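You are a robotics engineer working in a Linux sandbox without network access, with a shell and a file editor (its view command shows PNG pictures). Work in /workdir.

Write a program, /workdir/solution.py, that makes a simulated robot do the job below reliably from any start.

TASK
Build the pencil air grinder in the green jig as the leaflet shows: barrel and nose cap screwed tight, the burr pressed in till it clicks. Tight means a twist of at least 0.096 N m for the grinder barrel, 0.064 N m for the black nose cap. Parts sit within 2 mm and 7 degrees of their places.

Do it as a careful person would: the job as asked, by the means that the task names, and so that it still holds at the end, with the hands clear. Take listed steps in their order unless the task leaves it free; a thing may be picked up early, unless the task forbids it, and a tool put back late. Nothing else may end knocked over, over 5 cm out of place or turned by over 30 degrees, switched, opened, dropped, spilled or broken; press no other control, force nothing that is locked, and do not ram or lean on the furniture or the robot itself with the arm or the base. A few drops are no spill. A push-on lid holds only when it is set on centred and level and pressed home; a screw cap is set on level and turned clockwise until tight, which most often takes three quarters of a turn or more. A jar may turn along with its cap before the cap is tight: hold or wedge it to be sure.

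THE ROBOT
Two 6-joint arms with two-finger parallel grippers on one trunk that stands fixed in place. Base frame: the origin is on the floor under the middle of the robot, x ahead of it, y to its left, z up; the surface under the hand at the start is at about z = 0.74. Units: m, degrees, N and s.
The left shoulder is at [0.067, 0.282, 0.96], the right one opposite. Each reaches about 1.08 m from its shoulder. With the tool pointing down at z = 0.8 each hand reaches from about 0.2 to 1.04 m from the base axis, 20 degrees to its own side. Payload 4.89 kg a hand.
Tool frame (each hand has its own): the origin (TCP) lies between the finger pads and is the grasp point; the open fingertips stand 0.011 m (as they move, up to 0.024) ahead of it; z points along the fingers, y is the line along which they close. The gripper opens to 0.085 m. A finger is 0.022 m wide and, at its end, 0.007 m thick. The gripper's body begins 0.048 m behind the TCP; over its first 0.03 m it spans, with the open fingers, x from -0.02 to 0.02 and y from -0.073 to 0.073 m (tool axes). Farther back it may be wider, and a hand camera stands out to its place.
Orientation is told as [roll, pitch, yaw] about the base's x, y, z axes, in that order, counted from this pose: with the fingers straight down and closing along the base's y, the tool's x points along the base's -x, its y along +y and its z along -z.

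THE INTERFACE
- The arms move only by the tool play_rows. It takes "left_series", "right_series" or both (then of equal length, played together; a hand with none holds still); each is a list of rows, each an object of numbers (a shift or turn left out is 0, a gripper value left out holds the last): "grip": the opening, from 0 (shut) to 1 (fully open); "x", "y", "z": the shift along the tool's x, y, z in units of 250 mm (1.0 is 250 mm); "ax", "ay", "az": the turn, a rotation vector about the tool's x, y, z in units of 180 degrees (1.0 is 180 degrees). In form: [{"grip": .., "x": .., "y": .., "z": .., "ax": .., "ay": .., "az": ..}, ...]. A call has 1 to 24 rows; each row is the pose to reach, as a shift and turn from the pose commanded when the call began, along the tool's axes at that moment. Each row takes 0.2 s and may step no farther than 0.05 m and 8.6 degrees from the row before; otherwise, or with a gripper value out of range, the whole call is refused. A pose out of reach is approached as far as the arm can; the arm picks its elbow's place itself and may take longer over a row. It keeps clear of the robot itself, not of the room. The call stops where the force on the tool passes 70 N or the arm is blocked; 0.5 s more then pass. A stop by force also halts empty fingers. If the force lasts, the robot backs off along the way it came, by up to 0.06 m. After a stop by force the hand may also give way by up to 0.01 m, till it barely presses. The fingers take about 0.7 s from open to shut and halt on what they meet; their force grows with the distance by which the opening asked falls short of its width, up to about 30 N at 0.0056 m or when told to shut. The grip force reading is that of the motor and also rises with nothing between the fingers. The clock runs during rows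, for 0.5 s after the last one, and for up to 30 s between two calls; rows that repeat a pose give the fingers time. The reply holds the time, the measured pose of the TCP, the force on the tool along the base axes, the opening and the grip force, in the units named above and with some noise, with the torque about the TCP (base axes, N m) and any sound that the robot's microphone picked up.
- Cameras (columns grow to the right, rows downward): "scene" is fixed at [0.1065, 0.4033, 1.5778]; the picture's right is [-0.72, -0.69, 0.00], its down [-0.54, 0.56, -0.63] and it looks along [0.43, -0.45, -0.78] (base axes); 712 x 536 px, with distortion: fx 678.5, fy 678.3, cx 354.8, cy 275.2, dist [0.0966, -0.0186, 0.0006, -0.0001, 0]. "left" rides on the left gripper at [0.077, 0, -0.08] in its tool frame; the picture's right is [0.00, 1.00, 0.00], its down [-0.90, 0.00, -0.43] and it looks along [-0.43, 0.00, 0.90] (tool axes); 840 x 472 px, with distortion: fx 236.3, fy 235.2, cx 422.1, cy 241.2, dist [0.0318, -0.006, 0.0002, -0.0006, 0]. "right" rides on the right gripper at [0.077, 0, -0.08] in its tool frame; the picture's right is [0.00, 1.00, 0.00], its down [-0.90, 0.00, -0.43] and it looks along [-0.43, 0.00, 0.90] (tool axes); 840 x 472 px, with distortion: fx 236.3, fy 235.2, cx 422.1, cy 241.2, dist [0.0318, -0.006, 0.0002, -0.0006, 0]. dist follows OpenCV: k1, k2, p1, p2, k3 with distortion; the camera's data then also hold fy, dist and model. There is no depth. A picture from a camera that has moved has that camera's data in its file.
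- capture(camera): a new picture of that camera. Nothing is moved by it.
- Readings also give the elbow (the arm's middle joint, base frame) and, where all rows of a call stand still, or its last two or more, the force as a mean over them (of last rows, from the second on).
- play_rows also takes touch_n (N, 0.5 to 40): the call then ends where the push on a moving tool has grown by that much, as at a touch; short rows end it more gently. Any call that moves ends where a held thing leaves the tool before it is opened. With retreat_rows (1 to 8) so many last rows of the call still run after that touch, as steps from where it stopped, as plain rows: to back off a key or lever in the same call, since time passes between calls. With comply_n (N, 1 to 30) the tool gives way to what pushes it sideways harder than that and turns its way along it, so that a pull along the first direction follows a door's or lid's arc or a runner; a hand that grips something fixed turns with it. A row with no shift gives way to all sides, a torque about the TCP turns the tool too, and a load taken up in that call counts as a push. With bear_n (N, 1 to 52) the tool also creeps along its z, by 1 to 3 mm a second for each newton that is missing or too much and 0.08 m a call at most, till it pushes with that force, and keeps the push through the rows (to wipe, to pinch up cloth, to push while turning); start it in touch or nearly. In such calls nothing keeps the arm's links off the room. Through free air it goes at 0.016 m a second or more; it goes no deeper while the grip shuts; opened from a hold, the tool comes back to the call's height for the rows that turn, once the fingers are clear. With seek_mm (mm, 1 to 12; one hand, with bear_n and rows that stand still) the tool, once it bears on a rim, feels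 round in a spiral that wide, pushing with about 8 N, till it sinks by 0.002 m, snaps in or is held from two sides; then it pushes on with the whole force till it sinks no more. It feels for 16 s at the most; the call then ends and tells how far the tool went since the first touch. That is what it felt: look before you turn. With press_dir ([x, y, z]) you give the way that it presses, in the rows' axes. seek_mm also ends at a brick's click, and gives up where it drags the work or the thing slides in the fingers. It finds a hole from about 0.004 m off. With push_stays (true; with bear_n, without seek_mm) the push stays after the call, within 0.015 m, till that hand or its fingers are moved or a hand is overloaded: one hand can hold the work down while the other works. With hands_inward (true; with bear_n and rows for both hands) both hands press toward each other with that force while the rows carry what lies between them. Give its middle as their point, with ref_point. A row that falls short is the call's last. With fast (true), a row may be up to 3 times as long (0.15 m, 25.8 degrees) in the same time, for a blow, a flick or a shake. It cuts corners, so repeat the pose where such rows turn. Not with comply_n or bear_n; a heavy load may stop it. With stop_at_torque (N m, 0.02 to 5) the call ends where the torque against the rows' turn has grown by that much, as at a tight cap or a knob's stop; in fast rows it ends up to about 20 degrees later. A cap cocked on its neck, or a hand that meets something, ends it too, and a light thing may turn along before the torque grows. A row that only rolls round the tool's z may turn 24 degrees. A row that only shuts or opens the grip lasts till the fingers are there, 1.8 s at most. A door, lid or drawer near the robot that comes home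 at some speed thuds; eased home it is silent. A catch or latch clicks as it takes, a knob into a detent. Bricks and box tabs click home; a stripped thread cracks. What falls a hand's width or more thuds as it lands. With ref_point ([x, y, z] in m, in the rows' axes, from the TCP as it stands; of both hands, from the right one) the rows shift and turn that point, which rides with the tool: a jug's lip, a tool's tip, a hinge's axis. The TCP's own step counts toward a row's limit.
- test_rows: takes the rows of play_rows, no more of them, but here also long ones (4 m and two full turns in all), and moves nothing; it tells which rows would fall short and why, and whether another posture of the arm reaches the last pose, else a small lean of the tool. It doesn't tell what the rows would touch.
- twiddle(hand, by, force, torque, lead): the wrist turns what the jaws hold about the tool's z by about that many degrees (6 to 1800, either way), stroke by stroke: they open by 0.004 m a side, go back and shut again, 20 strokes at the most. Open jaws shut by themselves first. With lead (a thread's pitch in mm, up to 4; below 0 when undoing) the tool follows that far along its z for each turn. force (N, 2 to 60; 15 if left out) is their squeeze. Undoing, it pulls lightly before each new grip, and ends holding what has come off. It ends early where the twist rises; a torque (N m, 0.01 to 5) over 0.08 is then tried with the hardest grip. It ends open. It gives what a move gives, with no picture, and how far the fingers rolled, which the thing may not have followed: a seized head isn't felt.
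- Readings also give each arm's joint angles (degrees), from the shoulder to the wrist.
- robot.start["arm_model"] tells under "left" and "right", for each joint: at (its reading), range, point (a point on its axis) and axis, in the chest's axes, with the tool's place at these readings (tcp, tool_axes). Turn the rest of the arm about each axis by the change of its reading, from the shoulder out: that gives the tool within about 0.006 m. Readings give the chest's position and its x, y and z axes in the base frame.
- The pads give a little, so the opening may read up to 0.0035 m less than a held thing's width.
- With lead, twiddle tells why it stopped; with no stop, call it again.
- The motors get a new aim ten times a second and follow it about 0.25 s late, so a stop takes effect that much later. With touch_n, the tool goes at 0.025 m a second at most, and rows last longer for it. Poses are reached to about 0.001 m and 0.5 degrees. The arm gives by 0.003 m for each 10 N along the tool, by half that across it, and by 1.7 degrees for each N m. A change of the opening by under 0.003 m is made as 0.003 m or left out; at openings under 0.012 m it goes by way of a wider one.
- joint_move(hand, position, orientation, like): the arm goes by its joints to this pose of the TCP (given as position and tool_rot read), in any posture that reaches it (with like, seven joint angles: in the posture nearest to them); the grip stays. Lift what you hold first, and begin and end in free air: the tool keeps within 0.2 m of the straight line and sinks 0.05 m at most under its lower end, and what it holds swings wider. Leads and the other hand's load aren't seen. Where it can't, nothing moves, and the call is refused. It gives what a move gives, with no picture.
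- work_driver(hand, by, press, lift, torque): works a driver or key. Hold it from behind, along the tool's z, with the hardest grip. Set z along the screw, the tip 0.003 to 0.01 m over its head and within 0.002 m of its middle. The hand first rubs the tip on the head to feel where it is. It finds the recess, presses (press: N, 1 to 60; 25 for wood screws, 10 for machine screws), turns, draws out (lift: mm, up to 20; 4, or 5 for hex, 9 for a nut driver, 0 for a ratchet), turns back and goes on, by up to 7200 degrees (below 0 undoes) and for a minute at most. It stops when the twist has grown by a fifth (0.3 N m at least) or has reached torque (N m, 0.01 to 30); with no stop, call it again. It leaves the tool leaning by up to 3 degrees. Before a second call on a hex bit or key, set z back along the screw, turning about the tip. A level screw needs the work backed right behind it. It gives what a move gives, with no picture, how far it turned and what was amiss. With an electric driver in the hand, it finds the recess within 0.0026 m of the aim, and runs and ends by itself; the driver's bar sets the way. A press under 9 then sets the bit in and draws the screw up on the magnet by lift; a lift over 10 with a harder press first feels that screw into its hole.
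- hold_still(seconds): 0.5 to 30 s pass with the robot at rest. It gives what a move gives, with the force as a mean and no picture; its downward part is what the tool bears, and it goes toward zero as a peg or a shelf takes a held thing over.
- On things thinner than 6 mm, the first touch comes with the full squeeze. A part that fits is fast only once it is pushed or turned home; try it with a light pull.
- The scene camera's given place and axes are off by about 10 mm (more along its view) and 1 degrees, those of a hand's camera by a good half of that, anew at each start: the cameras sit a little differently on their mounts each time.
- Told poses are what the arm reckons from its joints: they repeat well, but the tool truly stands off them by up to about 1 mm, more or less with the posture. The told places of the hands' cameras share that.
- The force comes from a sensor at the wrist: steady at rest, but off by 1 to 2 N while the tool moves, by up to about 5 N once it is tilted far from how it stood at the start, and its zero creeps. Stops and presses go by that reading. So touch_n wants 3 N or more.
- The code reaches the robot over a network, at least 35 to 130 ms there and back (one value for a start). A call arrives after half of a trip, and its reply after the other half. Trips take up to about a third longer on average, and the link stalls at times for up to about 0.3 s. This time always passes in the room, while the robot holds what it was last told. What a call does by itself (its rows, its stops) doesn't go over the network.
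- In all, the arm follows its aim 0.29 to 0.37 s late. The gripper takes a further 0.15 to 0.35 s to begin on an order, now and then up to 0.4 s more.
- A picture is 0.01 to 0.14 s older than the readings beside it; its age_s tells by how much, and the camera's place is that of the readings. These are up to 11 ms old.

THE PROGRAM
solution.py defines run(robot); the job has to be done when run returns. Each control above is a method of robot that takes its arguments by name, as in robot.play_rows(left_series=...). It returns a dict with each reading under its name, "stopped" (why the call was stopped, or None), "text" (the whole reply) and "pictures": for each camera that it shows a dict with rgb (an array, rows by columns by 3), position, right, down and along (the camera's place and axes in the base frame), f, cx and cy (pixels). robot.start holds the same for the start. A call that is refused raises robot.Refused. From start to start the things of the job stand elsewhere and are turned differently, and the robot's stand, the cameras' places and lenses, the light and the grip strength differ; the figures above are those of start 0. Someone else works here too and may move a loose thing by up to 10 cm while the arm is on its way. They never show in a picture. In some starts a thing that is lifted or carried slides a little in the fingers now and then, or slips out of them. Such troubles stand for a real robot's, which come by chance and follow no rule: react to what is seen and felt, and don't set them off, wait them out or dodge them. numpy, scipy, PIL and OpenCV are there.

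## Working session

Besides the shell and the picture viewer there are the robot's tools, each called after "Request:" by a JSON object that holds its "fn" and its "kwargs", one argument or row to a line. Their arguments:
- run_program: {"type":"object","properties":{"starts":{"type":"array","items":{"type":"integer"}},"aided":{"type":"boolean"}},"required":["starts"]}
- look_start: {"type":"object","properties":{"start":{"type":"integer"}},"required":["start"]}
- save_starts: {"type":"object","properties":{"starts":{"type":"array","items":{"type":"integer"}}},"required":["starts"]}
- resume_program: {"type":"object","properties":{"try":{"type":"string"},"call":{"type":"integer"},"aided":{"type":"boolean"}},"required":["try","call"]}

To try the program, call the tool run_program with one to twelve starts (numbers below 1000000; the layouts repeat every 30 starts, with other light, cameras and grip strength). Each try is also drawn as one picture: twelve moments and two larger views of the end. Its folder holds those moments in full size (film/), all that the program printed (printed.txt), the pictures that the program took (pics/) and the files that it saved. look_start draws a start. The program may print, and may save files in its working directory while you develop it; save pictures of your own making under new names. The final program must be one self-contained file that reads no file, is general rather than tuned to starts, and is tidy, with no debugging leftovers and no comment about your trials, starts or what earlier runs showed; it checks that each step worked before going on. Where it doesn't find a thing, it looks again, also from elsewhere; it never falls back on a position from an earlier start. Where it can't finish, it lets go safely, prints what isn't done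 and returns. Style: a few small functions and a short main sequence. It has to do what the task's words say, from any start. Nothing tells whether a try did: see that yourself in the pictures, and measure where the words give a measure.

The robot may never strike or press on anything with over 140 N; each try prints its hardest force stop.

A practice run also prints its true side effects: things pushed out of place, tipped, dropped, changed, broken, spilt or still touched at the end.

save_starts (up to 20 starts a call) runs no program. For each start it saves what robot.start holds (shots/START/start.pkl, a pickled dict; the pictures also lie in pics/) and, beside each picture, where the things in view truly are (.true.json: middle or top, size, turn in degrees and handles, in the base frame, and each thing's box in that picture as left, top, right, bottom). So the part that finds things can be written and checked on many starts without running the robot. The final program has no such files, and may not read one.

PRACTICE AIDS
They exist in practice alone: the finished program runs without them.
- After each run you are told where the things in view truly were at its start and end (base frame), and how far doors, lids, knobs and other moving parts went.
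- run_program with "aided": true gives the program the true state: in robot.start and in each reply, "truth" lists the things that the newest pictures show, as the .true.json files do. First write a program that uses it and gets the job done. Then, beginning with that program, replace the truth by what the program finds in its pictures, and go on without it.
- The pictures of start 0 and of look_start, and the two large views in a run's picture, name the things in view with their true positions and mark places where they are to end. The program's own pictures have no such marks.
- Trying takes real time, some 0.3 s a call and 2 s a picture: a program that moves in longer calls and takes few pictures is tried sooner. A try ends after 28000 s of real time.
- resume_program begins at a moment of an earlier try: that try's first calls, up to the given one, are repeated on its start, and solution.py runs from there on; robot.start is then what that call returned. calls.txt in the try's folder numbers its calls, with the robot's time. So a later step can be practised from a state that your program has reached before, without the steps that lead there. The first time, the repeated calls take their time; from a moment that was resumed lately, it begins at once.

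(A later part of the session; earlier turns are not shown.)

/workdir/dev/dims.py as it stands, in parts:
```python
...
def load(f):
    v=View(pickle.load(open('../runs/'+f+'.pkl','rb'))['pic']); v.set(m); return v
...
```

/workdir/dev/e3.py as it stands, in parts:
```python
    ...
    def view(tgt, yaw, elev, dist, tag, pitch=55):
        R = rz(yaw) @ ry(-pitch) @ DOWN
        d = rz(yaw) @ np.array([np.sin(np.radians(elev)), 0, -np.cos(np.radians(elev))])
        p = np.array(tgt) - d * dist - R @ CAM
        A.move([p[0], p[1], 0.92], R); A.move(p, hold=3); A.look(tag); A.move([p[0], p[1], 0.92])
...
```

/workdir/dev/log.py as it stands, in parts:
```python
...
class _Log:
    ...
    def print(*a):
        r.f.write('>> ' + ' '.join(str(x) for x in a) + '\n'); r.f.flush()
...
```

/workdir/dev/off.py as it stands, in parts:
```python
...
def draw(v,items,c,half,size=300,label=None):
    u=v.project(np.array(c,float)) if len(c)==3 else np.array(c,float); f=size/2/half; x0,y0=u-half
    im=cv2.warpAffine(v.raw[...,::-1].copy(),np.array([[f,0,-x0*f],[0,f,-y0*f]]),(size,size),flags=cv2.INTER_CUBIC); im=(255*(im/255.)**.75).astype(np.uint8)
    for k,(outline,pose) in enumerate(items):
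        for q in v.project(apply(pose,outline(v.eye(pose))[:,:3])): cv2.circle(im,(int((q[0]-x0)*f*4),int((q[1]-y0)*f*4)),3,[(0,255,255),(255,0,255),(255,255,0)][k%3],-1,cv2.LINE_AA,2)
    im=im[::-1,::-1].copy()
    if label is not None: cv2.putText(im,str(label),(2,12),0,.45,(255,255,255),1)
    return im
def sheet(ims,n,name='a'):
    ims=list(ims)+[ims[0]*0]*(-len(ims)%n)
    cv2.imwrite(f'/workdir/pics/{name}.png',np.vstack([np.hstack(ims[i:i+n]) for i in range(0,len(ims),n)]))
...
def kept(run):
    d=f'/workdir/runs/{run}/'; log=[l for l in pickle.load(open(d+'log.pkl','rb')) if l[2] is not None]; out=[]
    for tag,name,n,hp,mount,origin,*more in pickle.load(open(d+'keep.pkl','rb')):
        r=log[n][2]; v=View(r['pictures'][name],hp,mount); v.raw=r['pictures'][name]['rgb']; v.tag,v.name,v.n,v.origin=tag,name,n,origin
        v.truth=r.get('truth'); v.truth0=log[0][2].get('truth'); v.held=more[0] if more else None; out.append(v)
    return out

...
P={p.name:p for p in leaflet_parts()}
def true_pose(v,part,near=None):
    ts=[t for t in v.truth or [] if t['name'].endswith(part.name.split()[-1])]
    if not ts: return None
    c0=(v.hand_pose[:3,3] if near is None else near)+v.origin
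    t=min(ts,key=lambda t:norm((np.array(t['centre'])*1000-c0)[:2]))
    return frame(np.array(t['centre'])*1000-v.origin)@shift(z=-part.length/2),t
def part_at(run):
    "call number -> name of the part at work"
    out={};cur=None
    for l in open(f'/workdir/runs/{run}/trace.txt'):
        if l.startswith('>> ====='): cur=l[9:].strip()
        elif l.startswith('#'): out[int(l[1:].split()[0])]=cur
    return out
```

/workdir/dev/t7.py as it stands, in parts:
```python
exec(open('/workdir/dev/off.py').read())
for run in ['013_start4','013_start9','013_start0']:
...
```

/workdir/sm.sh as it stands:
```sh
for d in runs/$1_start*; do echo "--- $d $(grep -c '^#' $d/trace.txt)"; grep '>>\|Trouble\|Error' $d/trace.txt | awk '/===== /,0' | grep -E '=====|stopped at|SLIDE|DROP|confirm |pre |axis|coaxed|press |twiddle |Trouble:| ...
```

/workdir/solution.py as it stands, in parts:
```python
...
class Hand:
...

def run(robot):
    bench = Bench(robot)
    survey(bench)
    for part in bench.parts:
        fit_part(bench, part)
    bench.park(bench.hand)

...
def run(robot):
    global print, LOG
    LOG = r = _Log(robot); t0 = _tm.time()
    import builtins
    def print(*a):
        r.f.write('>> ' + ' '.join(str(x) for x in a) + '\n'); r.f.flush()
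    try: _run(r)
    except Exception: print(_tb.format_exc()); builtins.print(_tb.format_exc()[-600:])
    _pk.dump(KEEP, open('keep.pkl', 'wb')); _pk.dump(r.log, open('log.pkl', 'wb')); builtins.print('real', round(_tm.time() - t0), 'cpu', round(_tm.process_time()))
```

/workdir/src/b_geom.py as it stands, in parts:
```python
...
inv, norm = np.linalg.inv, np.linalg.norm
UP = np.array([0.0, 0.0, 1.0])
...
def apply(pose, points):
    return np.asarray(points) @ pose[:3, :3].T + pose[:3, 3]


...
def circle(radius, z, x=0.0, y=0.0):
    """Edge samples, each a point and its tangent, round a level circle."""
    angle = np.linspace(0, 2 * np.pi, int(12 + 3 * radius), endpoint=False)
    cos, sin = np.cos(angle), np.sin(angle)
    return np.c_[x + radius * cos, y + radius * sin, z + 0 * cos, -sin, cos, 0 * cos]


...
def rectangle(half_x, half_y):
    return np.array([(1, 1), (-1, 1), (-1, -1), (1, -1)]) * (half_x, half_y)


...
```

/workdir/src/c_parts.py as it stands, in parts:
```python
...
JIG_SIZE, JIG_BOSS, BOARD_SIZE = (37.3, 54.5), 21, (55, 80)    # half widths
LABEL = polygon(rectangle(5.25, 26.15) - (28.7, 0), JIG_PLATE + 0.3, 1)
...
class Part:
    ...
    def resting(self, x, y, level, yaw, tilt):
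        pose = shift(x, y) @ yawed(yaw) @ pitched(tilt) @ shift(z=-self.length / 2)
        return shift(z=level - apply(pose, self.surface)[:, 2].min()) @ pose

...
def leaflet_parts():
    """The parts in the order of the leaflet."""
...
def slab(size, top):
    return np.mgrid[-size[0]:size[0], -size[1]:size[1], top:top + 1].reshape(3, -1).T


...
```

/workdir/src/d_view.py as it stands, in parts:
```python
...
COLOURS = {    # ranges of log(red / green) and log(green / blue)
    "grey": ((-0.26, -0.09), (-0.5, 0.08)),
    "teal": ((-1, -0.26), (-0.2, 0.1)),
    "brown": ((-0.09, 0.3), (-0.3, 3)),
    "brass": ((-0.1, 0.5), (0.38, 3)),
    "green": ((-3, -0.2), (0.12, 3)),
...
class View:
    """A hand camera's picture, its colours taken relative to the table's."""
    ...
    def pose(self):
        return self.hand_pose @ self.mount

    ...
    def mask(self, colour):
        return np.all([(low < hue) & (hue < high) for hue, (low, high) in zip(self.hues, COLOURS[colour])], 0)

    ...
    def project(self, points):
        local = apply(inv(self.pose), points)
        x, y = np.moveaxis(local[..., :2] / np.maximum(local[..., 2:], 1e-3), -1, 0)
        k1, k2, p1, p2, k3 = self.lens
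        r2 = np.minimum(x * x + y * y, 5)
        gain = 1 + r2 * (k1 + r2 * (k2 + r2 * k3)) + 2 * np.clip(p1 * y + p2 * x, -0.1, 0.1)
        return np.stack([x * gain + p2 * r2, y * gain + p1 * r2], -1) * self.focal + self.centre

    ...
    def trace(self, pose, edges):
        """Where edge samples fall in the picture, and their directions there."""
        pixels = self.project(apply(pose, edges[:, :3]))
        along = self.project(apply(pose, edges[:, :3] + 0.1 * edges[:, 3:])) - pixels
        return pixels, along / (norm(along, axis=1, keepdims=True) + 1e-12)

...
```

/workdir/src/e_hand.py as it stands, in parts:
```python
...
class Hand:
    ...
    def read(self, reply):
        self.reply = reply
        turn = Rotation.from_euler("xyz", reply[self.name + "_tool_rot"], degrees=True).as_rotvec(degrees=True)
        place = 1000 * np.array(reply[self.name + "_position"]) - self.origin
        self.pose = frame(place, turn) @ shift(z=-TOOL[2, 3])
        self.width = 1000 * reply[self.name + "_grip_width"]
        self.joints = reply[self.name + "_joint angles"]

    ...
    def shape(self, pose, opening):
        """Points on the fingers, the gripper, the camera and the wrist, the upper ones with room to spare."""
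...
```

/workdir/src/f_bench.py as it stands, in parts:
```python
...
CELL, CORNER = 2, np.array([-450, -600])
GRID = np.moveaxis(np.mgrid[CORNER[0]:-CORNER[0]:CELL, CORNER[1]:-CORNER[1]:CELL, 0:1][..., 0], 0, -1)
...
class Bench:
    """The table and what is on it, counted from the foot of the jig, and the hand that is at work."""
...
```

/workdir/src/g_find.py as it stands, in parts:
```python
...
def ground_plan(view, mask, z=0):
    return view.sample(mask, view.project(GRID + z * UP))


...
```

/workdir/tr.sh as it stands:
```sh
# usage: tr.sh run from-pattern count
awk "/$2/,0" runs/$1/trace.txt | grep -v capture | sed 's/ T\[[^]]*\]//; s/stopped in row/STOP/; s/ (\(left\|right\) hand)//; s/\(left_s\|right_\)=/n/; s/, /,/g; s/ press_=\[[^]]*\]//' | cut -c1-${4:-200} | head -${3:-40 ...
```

```bash
cd /workdir; sh sm.sh 018
```

```text
--- runs/018_start37 379
 | inlet: PUT DROPPED R PUT R @0.0 | first: DROPPED R @29.0 | thrott: DROPPED R @33.0 | second: DROPPED R @53.1 | red: DROPPED R PUT R PUT R p0.13 c0.03 R @58.6 | rotor: c0.19 c0.19 <run_path>.Trouble:therotorisnottobefound
--- runs/018_start41 270
 | inlet: DROPPED R PUT R @12.6 ~12.8 ~12.4 ~8.9 @-0.0 | first: DROPPED R @57.9 ~51.2 @29.1 | thrott: DROPPED R @32.7 | second: DROPPED R SLIDE-1.5 @51.5 | red: DROPPED R <run_path>.Trouble:theredendplateisoutofreach
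--- runs/018_start44 846
 | inlet: PUT DROPPED R PUT DROPPED R PUT R PUT R c0.48 @12.6 ~9.1 @0.1 | first: @58.0 ~51.1 @29.0 | thrott: DROPPED R p0.28 c0.18 R p0.48 PUT R PUT R @33.0 | second: DROPPED R @57.9 ~57.7 @58.0 ~57.7 @58.1 ~54.5 @52.7 | red: CRAMPED5.66 DROPPED R PUT DROPPED R CRAMPED27.14 PUT R PUT R PUT R @58.5 | rotor: @66.9 | brass: DROPPED R p0.49 PUT R PUT R @73.0 | bearin: @101.7 | silenc: DROPPED R @109.2 | barrel: @61.2 T1030.0 T1446.0 | nose: DROPPED R PUT R PUT R @127.6 T1030.0 T1067.0 | burr: DROPPED R MISSED c0.16 R DROPPED R PUT R @134.4 P-0.1
--- runs/018_start45 476
 | inlet: p0.3 p0.34 p0.29 p0.43 PUT DROPPED R PUT R @12.5 ~9.7 @-0.1 | first: DROPPED R p0.33 p0.42 @61.5 ~54.2 @54.1 @54.5 ~54.0 @55.4 ~51.8 @28.0 | thrott: DROPPED R PUT R PUT R @57.8 ~55.3 @58.0 ~56.6 @58.0 ~54.1 @32.8 | second: @57.9 ~55.4 @52.9 | red: DROPPED R @58.7 | rotor: @67.2 | brass: DROPPED R @72.9 | bearin: DROPPED <run_path>.Trouble:thebearingisnottobefound
--- runs/018_start47 355
 | inlet: @12.4 ~12.6 ~12.5 ~11.9 ~4.2 @4.2 | first: @28.9 | thrott: DROPPED R @32.8 | second: @57.8 ~52.4 @52.6 | red: DROPPED R PUT R PUT R PUT R PUT R PUT R PUT R PUT R PUT R PUT R <run_path>.Trouble:theredendplatewouldnotgoin
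--- runs/018_start51 799
 | inlet: DROPPED R @12.5 ~12.1 ~8.8 @-0.2 | first: DROPPED R @28.8 | thrott: DROPPED R PUT R PUT R @32.8 | second: DROPPED R @52.7 | red: DROPPED R PUT R PUT DROPPED R PUT R @58.5 | rotor: DROPPED R c0.4 R @67.1 | brass: @72.9 | bearin: DROPPED R CRAMPED219.86 MISSED CRAMPED230.0 MISSED CRAMPED172.79 PUT R PUT R @101.5 | silenc: DROPPED R CRAMPED7.0 @109.2 | barrel: c0.37 DROPPED R PUT R PUT R @61.5 T1020.0 T1477.0 | nose: DROPPED R @127.8 T1020.0 T1178.0 | burr: DROPPED R @135.0 P0.8 P-0.7
--- runs/018_start52 562
 | inlet: @12.0 ~2.8 @2.7 | first: @29.0 | thrott: DROPPED R PUT R @57.8 ~57.7 @58.1 ~58.1 @32.9 | second: DROPPED R @52.9 | red: DROPPED R @58.8 | rotor: DROPPED R @67.1 | brass: DROPPED R @72.7 | bearin: @101.5 | silenc: DROPPED R @109.3 | barrel: DROPPED R PUT R PUT R @61.7 T1020.0 T1440.0 | nose: @127.3 T1020.0 T1114.0 | burr: DROPPED R @134.7 P0.5 P-0.4
--- runs/018_start53 258
 | inlet: DROPPED R PUT R PUT R PUT R PUT R PUT R PUT R PUT R PUT R PUT R <run_path>.Trouble:theinletstemwouldnotgoin
--- runs/018_start54 267
 | inlet: @0.1 | first: DROPPED R @29.1 | thrott: DROPPED R @33.0 | second: DROPPED R @53.1 | red: @58.2 | rotor: c0.32 c0.35 <run_path>.Trouble:therotorisnottobefound
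--- runs/018_start55 462
 | inlet: DROPPED R DROPPED R PUT R @12.5 ~12.2 ~10.1 ~3.4 @3.3 | first: DROPPED R @29.1 | thrott: DROPPED R @33.0 | second: DROPPED R @52.6 | red: DROPPED R PUT R @58.7 | rotor: SLIDE-10.5 @66.8 | brass: DROPPED R @73.0 | bearin: DROPPED R PUT <run_path>.Trouble:thebearingisnottobefound
--- runs/018_start56 200
 | inlet: DROPPED R @11.8 ~5.1 @5.0 | first: DROPPED R SLIDE-1.5 @28.4 | thrott: DROPPED <run_path>.Trouble:thethrottlesleeveisnottobefound
--- runs/018_start57 208
 | inlet: PUT DROPPED R PUT R PUT R @13.0 ~12.2 ~8.6 @0.0 | first: @28.9 | thrott: DROPPED <run_path>.Trouble:thethrottlesleeveisnottobefound
```

```bash
cd /workdir && cat > dev/t1.py <<'E'
exec(open('/workdir/dev/off.py').read())
ims=[]
for arg in sys.argv[1:]:
    run,name,a,b=arg.split(':')
    vs=kept(run); pa=part_at(run); p=P[name]
    sel=[v for v in vs if pa.get(v.n)==name and 'axis' not in v.tag and true_pose(v,p)][int(a):int(b) if b else None]
    for v in sel:
        t=true_pose(v,p)
        ims.append(draw(v,[],apply(t[0],p.length/2*UP),35+p.length*1.3,210,f'{run[-2:]} {v.n} {v.tag.replace("look_down<","")[:8]} {t[1]["tilt"]}'))
sheet(ims,6)
E
python dev/t1.py 018_start37:rotor:0:3 018_start54:rotor:0:3 018_start45:bearing:3:9 "018_start56:throttle sleeve:3:9" "018_start57:throttle sleeve:3:9" 018_start55:bearing:6:12
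```

```text
(no output)
```

View /workdir/pics/a.png

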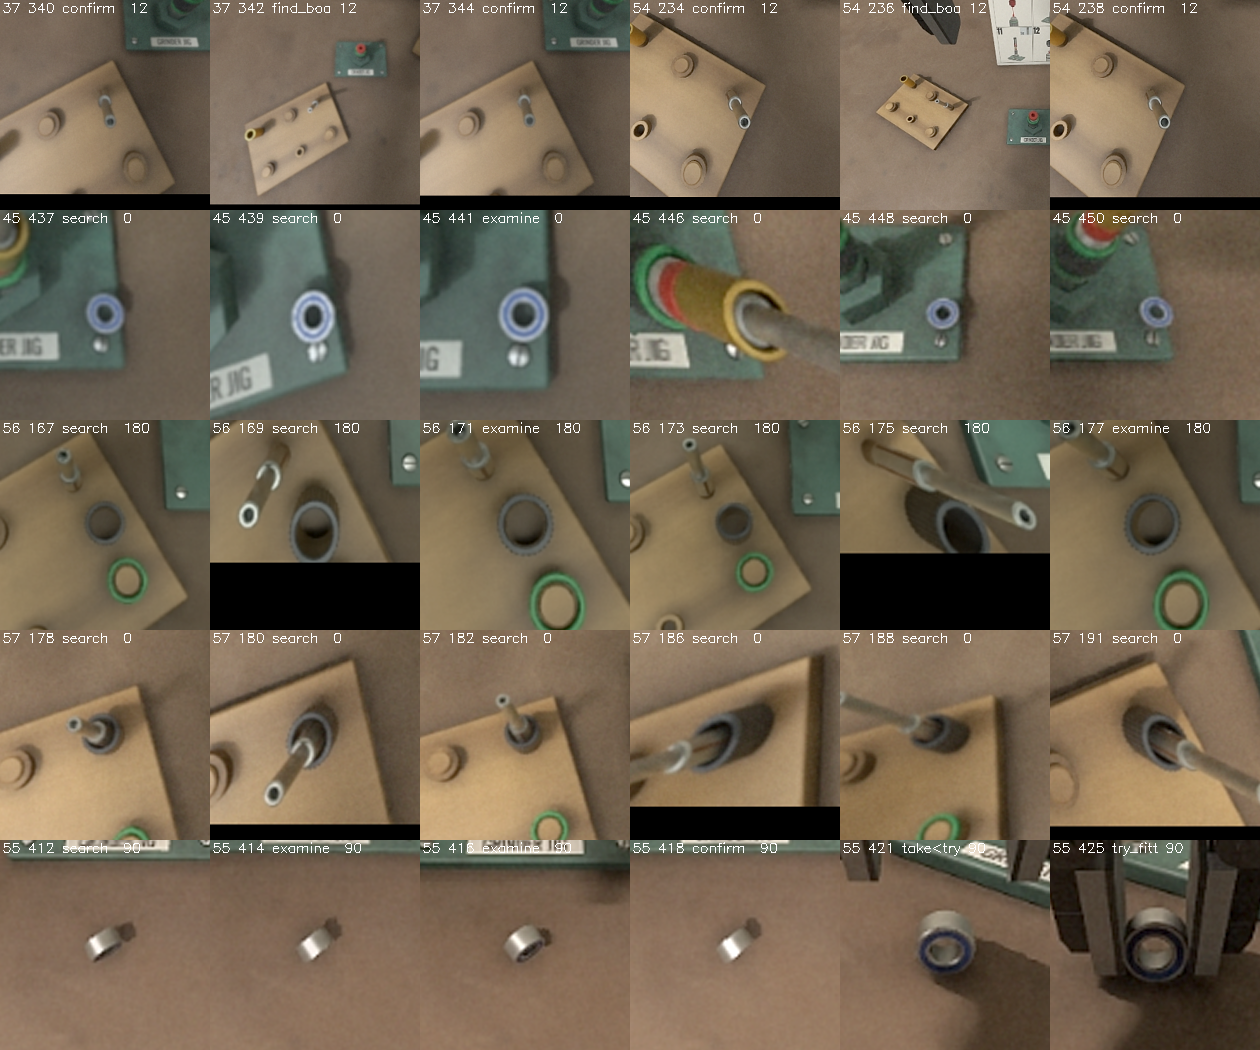

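```bash
cd /workdir && F='>> rec\|>> put\|>> held\|STOP\|CRAMP\|>>    truth-est'; sh tr.sh 018_start47 '===== red' 400 170 | grep "$F" | cut -c1-150 | sed -n 4,22p; echo;  sh tr.sh 018_start53 '===== inlet' 400 170 | grep "$F" | cut -c1-150 | sed -n 3,22p; echo; grep -n -B3 -A6 'passes\|70 N\|passed\|blocked' runs/018_start55/trace.txt | cut -c1-330 | head -30
python dev/t1.py "018_start47:red end plate:8:20" "018_start53:inlet stem:8:20"
```

```text
>> recognise [[0.59,0.59,-67.86,72.85,0.0,113.62,93.45],[0.59,0.59,-67.86,72.85,0.0,113.51,93.12],[0.58,0.58,-67.86,72.86,0.0,113.39,92.77]]
>>    truth-est red end plate [ 0.3 -0.9 -0.1] tilt 95 93.45 yaw -159.0
>>    truth-est red end plate [ 0.1 -0.8  0.1] tilt 95 92.07 yaw -159.0
>> held 0.31 -0.04 15.6
>> put down [-120   30    0] -75 3.45
#197  n24 touch_=3 t350.0 l [427.8,53.0,769.8] [-0.1,3.3,-75.0] F[-0.7,-0.1,1.0] w15.6 g31.3 STOP 19: touch
>> recognise [[0.66,0.66,-119.65,27.28,0.0,105.84,91.76],[0.6,0.6,-119.66,27.2,0.0,105.66,91.95],[0.59,0.59,-119.65,27.22,0.0,105.57,91.6]]
>>    truth-est red end plate [ 0.1 -0.4  0.1] tilt 95 91.76 yaw -167.0
>>    truth-est red end plate [-0.2  0.   0. ] tilt 95 92.14 yaw -167.0
>> held -0.82 -0.13 15.6
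>> put down [-120   30    0] -75 1.76
#216  n24 touch_=3 t382.2 l [428.0,53.9,767.9] [-0.2,1.7,-75.0] F[-0.4,-0.2,1.6] w15.6 g31.7 STOP 20: touch
>> recognise [[0.66,0.66,-119.35,28.4,0.0,105.87,92.37],[0.65,0.65,-119.36,28.4,0.0,105.93,92.1],[0.6,0.6,-119.17,27.81,0.0,103.78,97.63]]
>>    truth-est red end plate [ 0.8 -0.5  0. ] tilt 95 92.37 yaw -166.0
>>    truth-est red end plate [ 0.5 -0.2  0.1] tilt 95 91.33 yaw -166.0
>> held 0.1 0.2 15.6
>> put down [-120   30    0] -75 2.37
#235  n24 touch_=3 t414.6 l [428.3,53.8,767.3] [0.1,2.2,-75.0] F[-0.1,0.1,0.7] w15.6 g31.3 STOP 19: touch
>> recognise [[0.71,0.71,-119.29,27.66,0.0,105.57,92.65],[0.69,0.69,-119.34,27.64,0.0,106.35,92.45],[0.6,0.64,-119.09,26.88,0.0,103.06,98.47]]

>> recognise [[0.65,0.65,3.67,-47.68,8.0,40.82,95.05],[0.65,0.65,3.68,-47.68,8.0,40.85,94.96],[0.65,0.65,3.61,-47.66,8.0,40.6,95.29]]
>>    truth-est inlet stem [ 0.9 -0.1  0.2] tilt 95 95.05 yaw 128.0
>>    truth-est inlet stem [ 0.5 -0.1  0. ] tilt 95 92.38 yaw 128.0
>> held -0.57 -0.24 20.7
>> put down [-120  -30    0] -75 0
#100  n24 touch_=3 t207.8 r [527.3,-5.1,769.4] [-0.1,-0.1,-75.2] F[0.4,0.3,1.2] w20.7 g25.4 STOP 19: touch
>> recognise [[0.71,0.71,-119.39,-32.78,0.0,101.3,92.34],[0.71,0.71,-119.67,-33.26,0.0,99.48,96.48],[0.7,0.7,-119.5,-32.93,0.0,100.46,94.33]]
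>>    truth-est inlet stem [ 1. -0.  0.] tilt 95 92.34 yaw -173.0
>>    truth-est inlet stem [0.8 0.2 0.1] tilt 95 93.55 yaw -173.0
>> held -0.42 -0.5 15.2
>> put down [-120  -30    0] -75 2.34
#119  n24 touch_=3 t243.0 r [527.8,-5.8,770.3] [0.0,2.2,-75.1] F[-0.3,0.3,0.2] w15.2 g26.1 STOP 20: touch
>> recognise [[0.69,0.69,-117.09,-40.03,0.0,104.36,94.97],[0.67,0.67,-117.19,-40.14,0.0,103.85,96.06],[0.66,0.66,-117.08,-40.01,0.0,104.46,94.72]]
>>    truth-est inlet stem [0.7 0.2 0.2] tilt 95 94.97 yaw -168.0
>>    truth-est inlet stem [0.7 0.3 0.1] tilt 95 94.17 yaw -168.0
>> held -0.21 0.13 15.2
>> put down [-120  -30    0] -75 4.97
#138  n24 touch_=3 t278.5 r [527.7,-7.2,769.8] [-0.1,5.0,-74.9] F[-0.8,0.3,0.9] w15.2 g25.2 STOP 18: touch
>> recognise [[0.68,0.68,-117.58,-40.36,0.0,105.11,94.7],[0.68,0.68,-117.74,-40.62,0.0,104.19,96.52],[0.64,0.64,-117.54,-40.4,0.0,106.0,92.95]]
>>    truth-est inlet stem [0.1 0.6 0.1] tilt 95 94.7 yaw -168.0

114->>    truth-est inlet stem [-0.3  0.1 -0. ] tilt 94 93.03 yaw 57.0
115-#88  right_=2 t188.5 r [625.1, -89.7, 795.8] [-1.6, 0.7, 118.4] F[-0.1, -0.1, 0.2] T[0.03, -0.01, 0.01] w84.8 g0.0 
116-#89  right_=11 touch_=4 t191.4 r [625.4, -89.4, 769.9] [-1.6, 0.7, 118.4] F[-0.7, -0.2, 0.7] T[0.03, -0.11, 0.01] w84.8 g0.0 
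117:#90  right_=1 t194.0 r [625.8, -101.7, 782.1] [-1.4, 1.8, 119.2] F[2.3, -6.8, 5.7] T[-0.17, -0.01, 0.02] w4.4 g10.5 stops so far: 1, the hardest at 70 N | stopped in row 1 (right hand): the force on the tool passed its limit at 70 N (the readings are from after the stop); the commanded pose is now the measured one
118->> held 10.85 -12.48 4.4
119-#91 capture camera=right  
120:#92  right_=5 t195.2 r [624.6, -101.6, 797.2] [-1.6, 1.6, 119.0] F[-0.3, -0.2, 0.5] T[0.03, -0.05, 0.0] w0.0 g16.9 stops so far: 1, the hardest at 70 N | stopped in row 3 (right hand): the held thing left the tool; the commanded pose is now the measured one
121->> DROPPED
122:#93  right_=1 t196.7 r [624.5, -101.5, 797.3] [-1.6, 1.6, 119.0] F[-0.2, -0.3, 0.2] T[0.05, -0.05, 0.0] w29.9 g0.0 stops so far: 1, the hardest at 70 N
123:#94  right_=19 t201.3 r [672.3, -100.9, 933.4] [-0.1, 0.1, -0.1] F[-0.4, 0.1, -0.1] T[-0.01, -0.06, -0.01] w84.8 g0.0 stops so far: 1, the hardest at 70 N
124-#95 capture camera=right  
125->> strays [[26.0, -66.0, 0.71]]
126:#96  right_=4 t203.6 r [700.4, -90.2, 870.8] [-0.1, 0.1, 0.0] F[-0.1, 0.0, 0.8] T[0.01, -0.01, 0.02] w49.9 g0.1 stops so far: 1, the hardest at 70 N
127-#97 capture camera=right  
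128->> strays [[34.0, -64.0, 0.7]]
129:#98  right_=8 t206.2 r [619.0, -88.1, 870.8] [-0.1, 0.0, 0.0] F[0.5, -0.2, 0.1] T[0.04, 0.07, 0.0] w49.9 g0.0 stops so far: 1, the hardest at 70 N
130-#99 capture camera=right  
131->> recognise [[0.7, 0.7, 29.5, -64.86, 0.0, 1.13, 95.87], [0.7, 0.7, 29.54, -64.88, 0.0, 1.33, 93.67], [0.67, 0.67, 29.58, -65.22, 0.0, 2.48, 93.39]]
132->>    truth-est inlet stem [-0.1  0.1 -0.1] tilt 94 95.87 yaw 66.0
133:#100  right_=8 t212.6 r [703.9, -88.9, 870.6] [0.1, -0.1, 0.0] F[-0.8, -0.2, 0.1] T[0.04, -0.12, 0.01] w28.9 g0.0 stops so far: 1, the hardest at 70 N
134-#101 capture camera=right  
135->> confirm [-0.04 -0.09  0.   -0.31  0.2 ] 0.75
136:#102  right_=24 t218.8 r [644.2, -90.4, 873.8] [1.0, -18.7, 173.5] F[0.0, 0.1, 0.9] T[0.01, -0.02, -0.01] w34.1 g0.0 stops so far: 1, the hardest at 70 N
137:#103  right_=2 t219.9 r [642.1, -90.0, 874.2] [0.0, -20.0, -178.8] F[0.1, -1.0, 0.7] T[0.18, 0.02, -0.07] w34.1 g0.1 stops so far: 1, the hardest at 70 N
138:#104  right_=4 t221.5 r [641.7, -89.9, 801.0] [0.0, -20.0, -178.9] F[-0.4, -0.2, 1.3] T[0.05, -0.09, -0.03] w34.1 g0.1 stops so far: 1, the hardest at 70 N
139-#105 capture camera=right  
140->> pre [ 0.01  0.36  0.    0.15 -2.89] 0.7
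141->>    truth-est inlet stem [-0.2 -0.1 -0.1] tilt 94 92.83 yaw 66.0
142:#106  right_=2 t222.9 r [640.6, -89.2, 795.8] [0.0, -17.0, -178.8] F[-0.1, -0.8, 1.0] T[0.15, -0.03, -0.06] w34.1 g0.1 stops so far: 1, the hardest at 70 N
143:#107  right_=10 touch_=4 t225.7 r [640.9, -89.2, 772.3] [0.0, -17.0, -178.8] F[-0.6, -1.0, 1.8] T[0.14, -0.13, -0.05] w34.1 g0.0 stops so far: 1, the hardest at 70 N
```

View /workdir/pics/a.png

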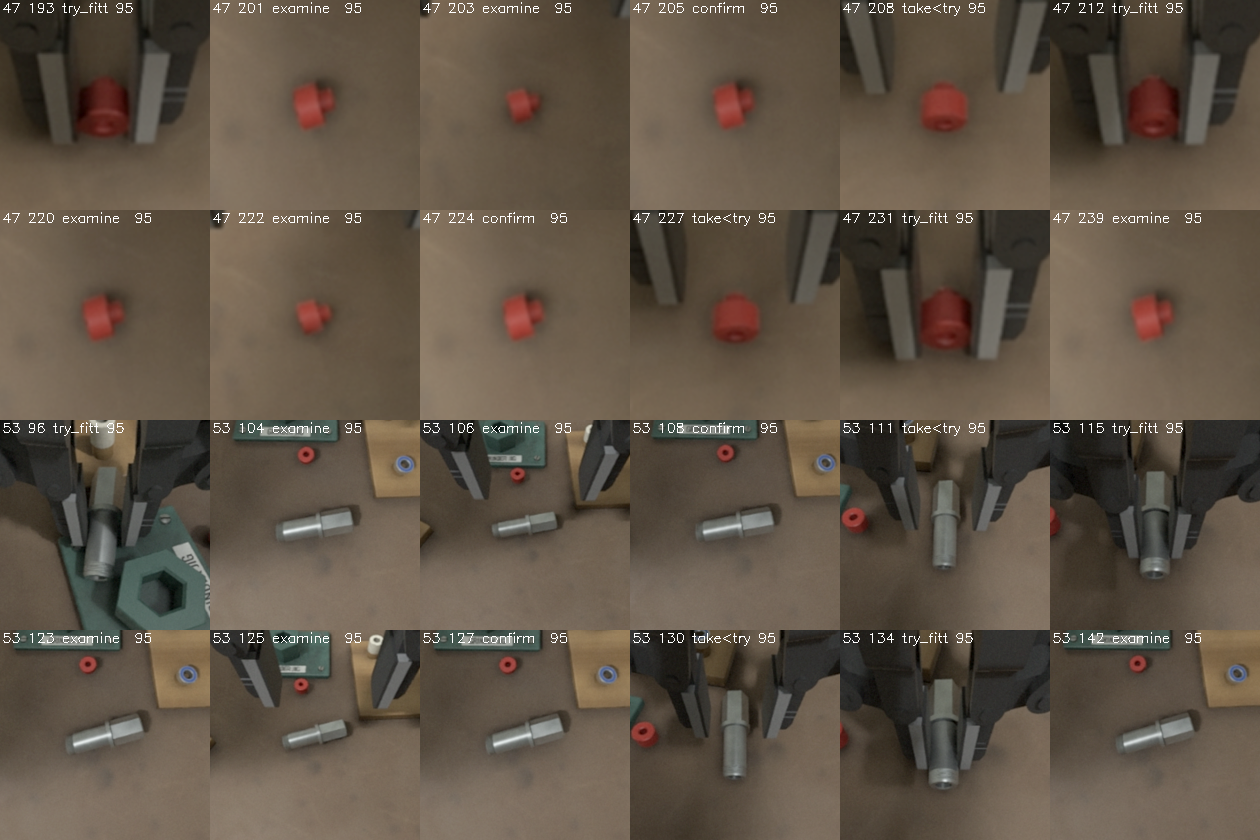

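```bash
cd /workdir && nproc && free -g | head -2 && df -h . | tail -1 && mkdir -p data && cat > dev/replay.py <<'E'
import sys,pickle,copy,os,tempfile
run=sys.argv[1]; src=open(sys.argv[2]).read()
log=pickle.load(open(f'/workdir/runs/{run}/log.pkl','rb'))
os.chdir(tempfile.mkdtemp())
exec(src.replace('def run(robot):\n    global print','def main(robot):\n    global print').replace("_pk.dump(r.log, open('log.pkl', 'wb'));",""))
class R:
    start=log[0][2]; i=0
    class Refused(Exception): pass
    def __getattr__(s,n):
        def call(**kw):
            R.i+=1; assert log[R.i][0]==n,(R.i,n); return log[R.i][2]
        return call
OUT=[]
def snap(bench,part):
    return dict(run=sys.argv[1],n=R.i,part=part.name,rests=[None if p.rest is None else np.array(p.rest) for p in bench.parts],posts=[p.post for p in bench.parts],homes=[p.home for p in bench.parts],jig=bench.jig,boards=list(bench.boards),backdrop=bench.backdrop,hand=bench.hand.name,origin=bench.hand.origin.copy(),truth=LOG.truth)
_l2=Hand.look
def l2(h):
    v=_l2(h); v.args=(log[R.i][2]['pictures'][h.name],v.hand_pose,v.mount); return v
Hand.look=l2
_s=strays
def strays(bench,view,part):
    global B; B=bench
    OUT.append(dict(snap(bench,part),kind=_tb.extract_stack()[-2].name,views=[view.args])); return _s(bench,view,part)
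_r=recognise
def recognise(views,part,x,y,levels):
    r=_r(views,part,x,y,levels); OUT.append(dict(snap(B,part),kind='recognise',views=[v.args for v in views],xy=(x,y),levels=levels,result=r)); return r
main(R())
pickle.dump(OUT,open(f'/workdir/data/{sys.argv[1]}.pkl','wb'))
E
cp solution.py dev/sol018.py
ls runs | grep 018_ | OMP_NUM_THREADS=1 xargs -P 6 -I{} sh -c 'python dev/replay.py {} /workdir/dev/sol018.py 2>&1 | grep -E "Trouble:|Error|real" | tr "\n" " "; echo {}'; du -sh data
```

```text
2
               total        used        free      shared  buff/cache   available
Mem:               3           0           2           0           1           3
/dev/vda        252G   12G   70G  14% /
Trouble: the red end plate would not go in real 103 cpu 34 018_start47
Trouble: the red end plate is out of reach real 109 cpu 36 018_start41
Trouble: the bearing is not to be found real 126 cpu 42 018_start45
Trouble: the rotor is not to be found real 135 cpu 45 018_start37
Trouble: the rotor is not to be found real 83 cpu 28 018_start54
real 231 cpu 77 018_start44
real 237 cpu 79 018_start51
real 155 cpu 53 018_start52
Trouble: the bearing is not to be found real 133 cpu 48 018_start55
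Trouble: the inlet stem would not go in real 164 cpu 59 018_start53
Trouble: the throttle sleeve is not to be found real 62 cpu 26 018_start56
Trouble: the throttle sleeve is not to be found real 53 cpu 31 018_start57
594M	data
```

```bash
cd /workdir && cat >> dev/off.py <<'E'

class Obj: pass
def records(kinds,pat='*'):
    for f in sorted(glob.glob(f'/workdir/data/{pat}.pkl')):
        for r in pickle.load(open(f,'rb')):
            if r['kind'] not in kinds: continue
            b=Bench.__new__(Bench); b.parts=leaflet_parts(); b.jig,b.boards,b.backdrop=r['jig'],r['boards'],r['backdrop']
            for p,rest,post,home in zip(b.parts,r['rests'],r['posts'],r['homes']): p.rest,p.post,p.home=rest,post,home
            o=Obj(); o.__dict__.update(r); o.bench=b; o.part=next(p for p in b.parts if p.name==r['part']); o.args=r['views']
            ts=[t for t in r['truth'] or [] if t['name'].endswith(o.part.name.split()[-1])]
            if 'seal' in o.part.name:
                other=next(p for p in b.parts if 'seal' in p.name and p is not o.part)
                ts=[t for t in ts if norm((np.array(t['centre'])*1000-r['origin'])[:2]-other.rest[:2])>8]
            o.true=np.array(ts[0]['centre'])*1000-r['origin'] if ts else None; o.tilt=ts[0]['tilt'] if ts else None
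            o.id=f"{r['run'][1:3]}.{r['run'][9:]}#{r['n']}"
            yield o
def mk(o):
    vs=[View(*a) for a in o.args]
    for v,a in zip(vs,o.args): v.raw=a[0]['rgb']
    return vs
E
cat > dev/t2.py <<'E'
exec(open('/workdir/dev/off.py').read())
from collections import defaultdict
D=defaultdict(list)
for o in records(['recognise']):
    rest,q=o.result
    if o.true is None: D[o.part.name].append(f'NONE({o.id} {q:.2f})'); continue
    e=apply(o.part.resting(*rest),o.part.length/2*UP)-o.true; dt=abs(rest[4]-o.tilt)
    if len(o.part.sections)==1: dt=min(dt,abs(180-rest[4]-o.tilt))
    D[o.part.name].append(f'{o.tilt}:{q:.2f}'+(f'(BAD {o.id} {e.round(0)} t{rest[4]:.0f})' if norm(e)>2.5 or dt>12 else ''))
for k,v in D.items(): print(k,' '.join(v))
E
python dev/t2.py
```

```text
inlet stem 95:0.58 94:0.68 0:0.65 0:0.70 94:0.67 0:0.67 94:0.66 94:0.62 94:0.57 94:0.63 0:0.58 79:0.61 76:0.54 0:0.72 0:0.68 0:0.59 0:0.61 0:0.65 0:0.66 95:0.65 95:0.71 95:0.69 95:0.68 95:0.67 95:0.71 95:0.69 95:0.71 95:0.67 95:0.63 0:0.69 0:0.70 94:0.74 94:0.70 0:0.75 0:0.71 0:0.66 95:0.67 95:0.54 95:0.61 0:0.60
red end plate 0:0.81 180:0.56 95:0.58 0:0.86 0:0.81 0:0.86 93:0.64 52:0.77 52:0.78 95:0.53 95:0.54 90:0.67 0:0.80 0:0.86 0:0.82 0:0.79 95:0.59 95:0.66 95:0.66 95:0.71 95:0.65 95:0.62 95:0.67 95:0.64 95:0.72 95:0.68 0:0.77 95:0.65 95:0.62 52:0.91 0:0.89 0:0.87 0:0.85 0:0.89 0:0.89 0:0.87 95:0.63 0:0.86 0:0.83 0:0.93
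first seal 0:0.79 0:0.87 26:0.59(BAD 18.45#162 [-0.  0. -4.] t0) 0:0.88 0:0.89 0:0.85 0:0.89
throttle sleeve 0:0.92 0:0.95 90:0.75 90:0.79 90:0.65 179:0.94 90:0.68 90:0.70 0:0.89 0:0.95 90:0.67 90:0.70 0:0.96 90:0.80 180:0.87 180:0.60 0:0.86
second seal 0:0.63 0:0.89 0:0.89 0:0.83 0:0.85 0:0.98 180:0.93
brass liner 61:0.54(BAD 18.44#484 [ 0. -0.  8.] t93) 90:0.71 0:0.77 0:0.82 0:0.84 0:0.75
silencer 0:0.88 0:0.90 0:0.92
nose cap 180:0.68 90:0.81 0:0.86 0:0.81
burr 87:0.73 87:0.82 87:0.81 87:0.85 87:0.87 87:0.82
rotor 90:0.54 90:0.50 90:0.57
bearing 90:0.61 90:0.62 0:0.88 90:0.74
barrel 90:0.92 90:0.87 0:0.86 90:0.76 90:0.77 0:0.68
```

```bash
cd /workdir && cat > dev/t3.py <<'E'
exec(open('/workdir/dev/off.py').read())
import matplotlib; 
E
python dev/t3.py 2>&1 | tail -1
cat > dev/t3.py <<'E'
exec(open('/workdir/dev/off.py').read())
from collections import defaultdict
H=defaultdict(lambda:np.zeros((200,200)))
def add(k,v,m):
    if m.sum(): H[k]+=np.histogram2d(-v.hues[1][m],v.hues[0][m],200,[[-1,1],[-1,1]])[0]/m.sum()
def hull(v,pts):
    m=np.zeros(v.rgb.shape[:2],np.uint8); px=v.project(pts)
    if abs(px).max()<2000: cv2.fillConvexPoly(m,cv2.convexHull(px.round().astype(np.int32)),1)
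    return m>0
for o in records(['recognise']):
    v=mk(o)[0]; m=hull(v,apply(o.part.resting(*o.result[0]),o.part.surface))
    add(o.part.name.split()[-1],v,ndimage.binary_erosion(m))
    others=m.copy()
    for p in o.bench.parts:
        if p.rest is not None: others|=hull(v,apply(p.pose,p.surface))
    others=ndimage.binary_dilation(others|v.fingers,iterations=5)
    j=hull(v,apply(o.bench.jig,slab(JIG_SIZE,8))); add('jig',v,j&~others)
    b=hull(v,apply(o.bench.boards[0],slab(BOARD_SIZE,12)))|hull(v,apply(o.bench.boards[1],slab(BOARD_SIZE,12))); add('board',v,b&~others)
    add('table',v,hull(v,circle(60,0,*o.xy)[:,:3])&~others&~j&~b)
ims=[]
for k,h in H.items():
    h=np.log1p(h/h.sum()*3e4); im=cv2.applyColorMap(cv2.resize((h/h.max()*255).astype(np.uint8),(250,250)),cv2.COLORMAP_JET)
    for (a,b),(c,d) in COLOURS.values(): cv2.rectangle(im,(int(125+a*125),int(125-c*125)),(int(125+b*125),int(125-d*125)),(255,255,255),1)
    cv2.putText(im,k,(2,242),0,.5,(255,255,255),1); im[:,0]=0; im[0]=0; ims.append(im)
sheet(ims,5)
E
python dev/t3.py
```

```text
ModuleNotFoundError: No module named 'matplotlib'
```

View /workdir/pics/a.png

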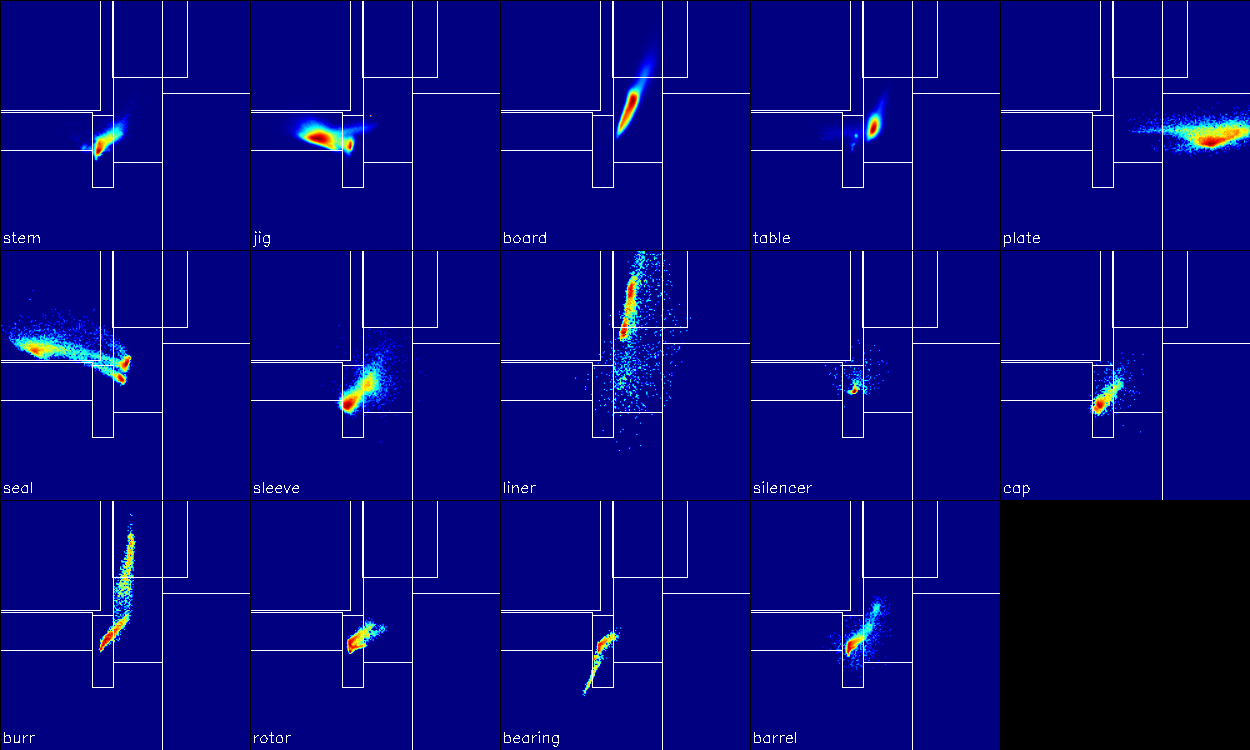

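```bash
cd /workdir && cat > dev/t4.py <<'E'
exec(open('/workdir/dev/off.py').read())
from collections import defaultdict
def merits(bench, view, part):
    known = np.zeros(view.rgb.shape[:2], np.uint8)
    shapes = [apply(other.pose, other.surface) for other in bench.parts if other is not part and other.rest is not None]
    shapes.append(apply(bench.jig, LABEL[:, :3]))
    for pixels in map(view.project, shapes):
        if abs(pixels).max() < 2000:
            cv2.fillConvexPoly(known, cv2.convexHull(pixels.round().astype(np.int32)), 1)
    unknown = ~ndimage.binary_dilation(known, iterations=3)
    foreign = ground_plan(view, ~view.mask("brown") & unknown) * (norm(GRID, axis=2) > 70)
    on_table = (ndimage.gaussian_filter(foreign, 25 / CELL) < 0.4) & (bench.backdrop == 0)
    merit = ndimage.gaussian_filter(ground_plan(view, view.mask(part.colour) & unknown & ~view.fingers, 10) * on_table, 8 / CELL)
    peaks = (merit == ndimage.maximum_filter(merit, 50 // CELL)) & (merit > 0.04) & (norm(GRID - view.pose[:3, 3] * (1, 1, 0), axis=2) < 300)
    return GRID[peaks],merit[peaks]
D=defaultdict(list); F=[]
for o in records(['search']):
    v=mk(o)[0]; pl,m=merits(o.bench,v,o.part)
    if o.true is None: good=np.zeros(len(m),bool)
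    else: good=norm((pl-o.true)[:,:2],axis=1)<12+o.part.length*.7
    vis=o.true is not None and norm((o.true-v.pose[:3,3])[:2])<250
    if vis: D[o.part.name.split()[-1]].append(f'{100*m[good].max(initial=0):.0f}/{100*m[~good].max(initial=0):.0f}')
    for p,x in zip(pl[~good],m[~good]):
        if x>.06: F.append((x,draw(v,[],p+(0,0,10),40,126,f'{x:.2f} {o.part.colour[:4]} {o.id[3:5]}')))
for k,v in D.items(): print(k,' '.join(v))
print(len(F)); F.sort(key=lambda f:-f[0]); sheet([f[1] for f in F[::max(1,len(F)//70)]][:80],10)
E
python dev/t4.py
```

```text
stem 80/17 81/13 75/15 76/15 77/17 77/14 80/14 74/16 74/13 68/15 75/17 79/14 60/16 0/14 0/18 75/13 78/14 69/13 76/13 71/12 71/14 68/15 76/13 74/15 75/15
plate 54/0 49/0 45/0 54/0 50/0 48/0 48/0 43/0 55/0 46/0 47/0 45/0 51/0 0/0 0/0 8/0 44/0 45/0 47/0 44/0 46/0 40/0 54/0 53/0
seal 27/0 32/0 35/0 35/0 32/0 38/0 30/0 30/0 24/0 32/0 30/0 29/0 32/0 32/0
sleeve 47/17 40/16 67/14 62/14 69/15 35/20 71/14 69/16 26/12 32/16 20/15 27/16 21/15 28/9 60/18 34/17 34/17 0/0 0/0 7/15 15/15 5/19 10/16 4/15 10/13 8/13 0/0 0/0
rotor 32/17 23/18 0/16 0/0 25/16 26/31 17/25 0/9 4/0 5/0 43/14 49/15 43/17 25/13 18/10 18/14 12/16 13/13
liner 63/0 34/20 48/0 44/4
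silencer 53/16 50/15 55/18
cap 52/15 52/14
burr 13/17 13/21 16/22 10/23 19/19 11/4
bearing 14/15 35/13 0/14 12/17 17/16 0/0 0/0 41/12 21/16 34/15 26/14 36/15 24/13 0/13 0/12 30/15 18/15 17/13 19/11 22/0 24/0 0/14 0/13 19/14
barrel 80/15 64/17
401
```

View /workdir/pics/a.png

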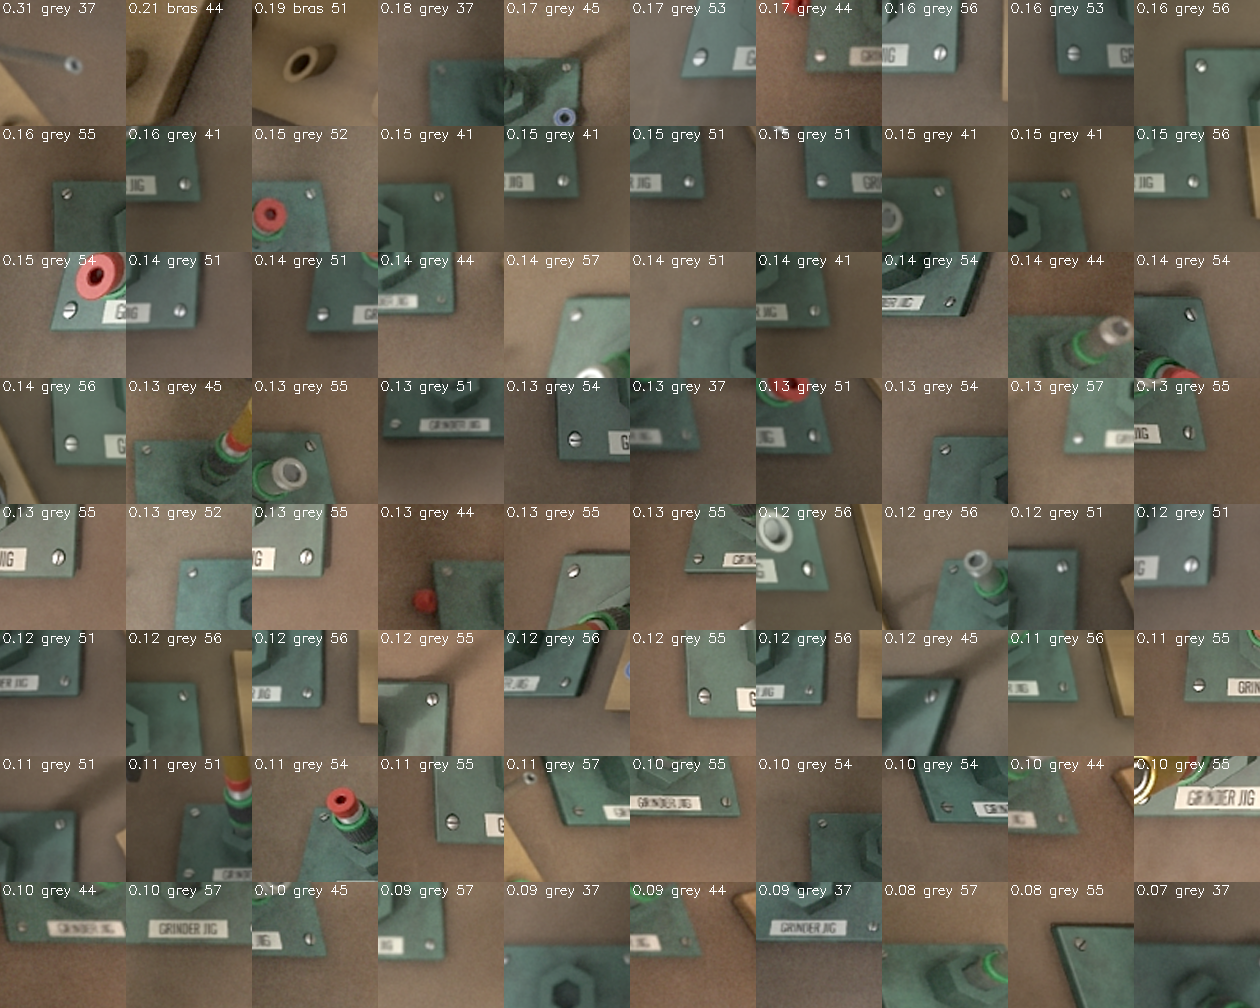

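```bash
cd /workdir && cat > dev/moved.py <<'E'
import pickle,sys,numpy as np,glob
for d in sorted(x for a in sys.argv[1:] for x in glob.glob(f'/workdir/runs/{a}')):
    log=[l for l in pickle.load(open(d+'/log.pkl','rb')) if l[2] is not None]; last={}; cur=None; pa={}
    for l in open(d+'/trace.txt'):
        if l.startswith('>> ====='): cur=l[9:].strip()
        elif l.startswith('#'): pa[int(l[1:].split()[0])]=cur
    for n,(name,kw,r) in enumerate(log):
        for t in r.get('truth') or []:
            if 'seal' in t['name'].split(): continue
            s=np.r_[1000*np.array(t['centre']),t.get('tilt',0)]
            if t['name'] in last and (abs(s-last[t['name']][1])>(2,2,2,3)).any() and not t['name'].endswith((pa.get(n) or 'x').split()[-1]) and not t['name'].endswith((pa.get(last[t['name']][0]) or 'x').split()[-1]):
                print(d[-11:],t['name'],'between',last[t['name']][0],n,(s-last[t['name']][1]).round(1),'at work:',pa.get(n))
            last[t['name']]=n,s
E
python dev/moved.py '018_*' '016_*' '017_*'
```

```text
016_start36 red end plate between 340 341 [ 0. -1.  0.  4.] at work: rotor
016_start36 red end plate between 342 343 [ 0.  0.  0. -4.] at work: rotor
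016_start40 brass liner between 279 280 [-6. 15.  0.  0.] at work: rotor
016_start40 left parts board between 279 280 [-5. 13.  0.  0.] at work: rotor
016_start40 right parts board between 548 549 [-3.  3.  0.  0.] at work: burr
017_start75 vaned rotor between 74 75 [0. 3. 0. 5.] at work: inlet stem
017_start75 vaned rotor between 77 78 [ 0. -2.  0. -4.] at work: inlet stem
018_start37 vaned rotor between 173 174 [-7. -2.  0. 12.] at work: throttle sleeve
018_start44 right parts board between 805 806 [ 3. 11.  0.  0.] at work: burr
018_start45 vaned rotor between 89 90 [0. 3. 0. 4.] at work: inlet stem
018_start45 vaned rotor between 92 93 [ 0. -3.  0. -3.] at work: inlet stem
018_start51 leaflet between 634 635 [12.  0.  0.  0.] at work: barrel
018_start52 leaflet between 427 428 [4. 9. 0. 0.] at work: barrel
018_start54 vaned rotor between 140 141 [-6. -3.  0. 12.] at work: throttle sleeve
```

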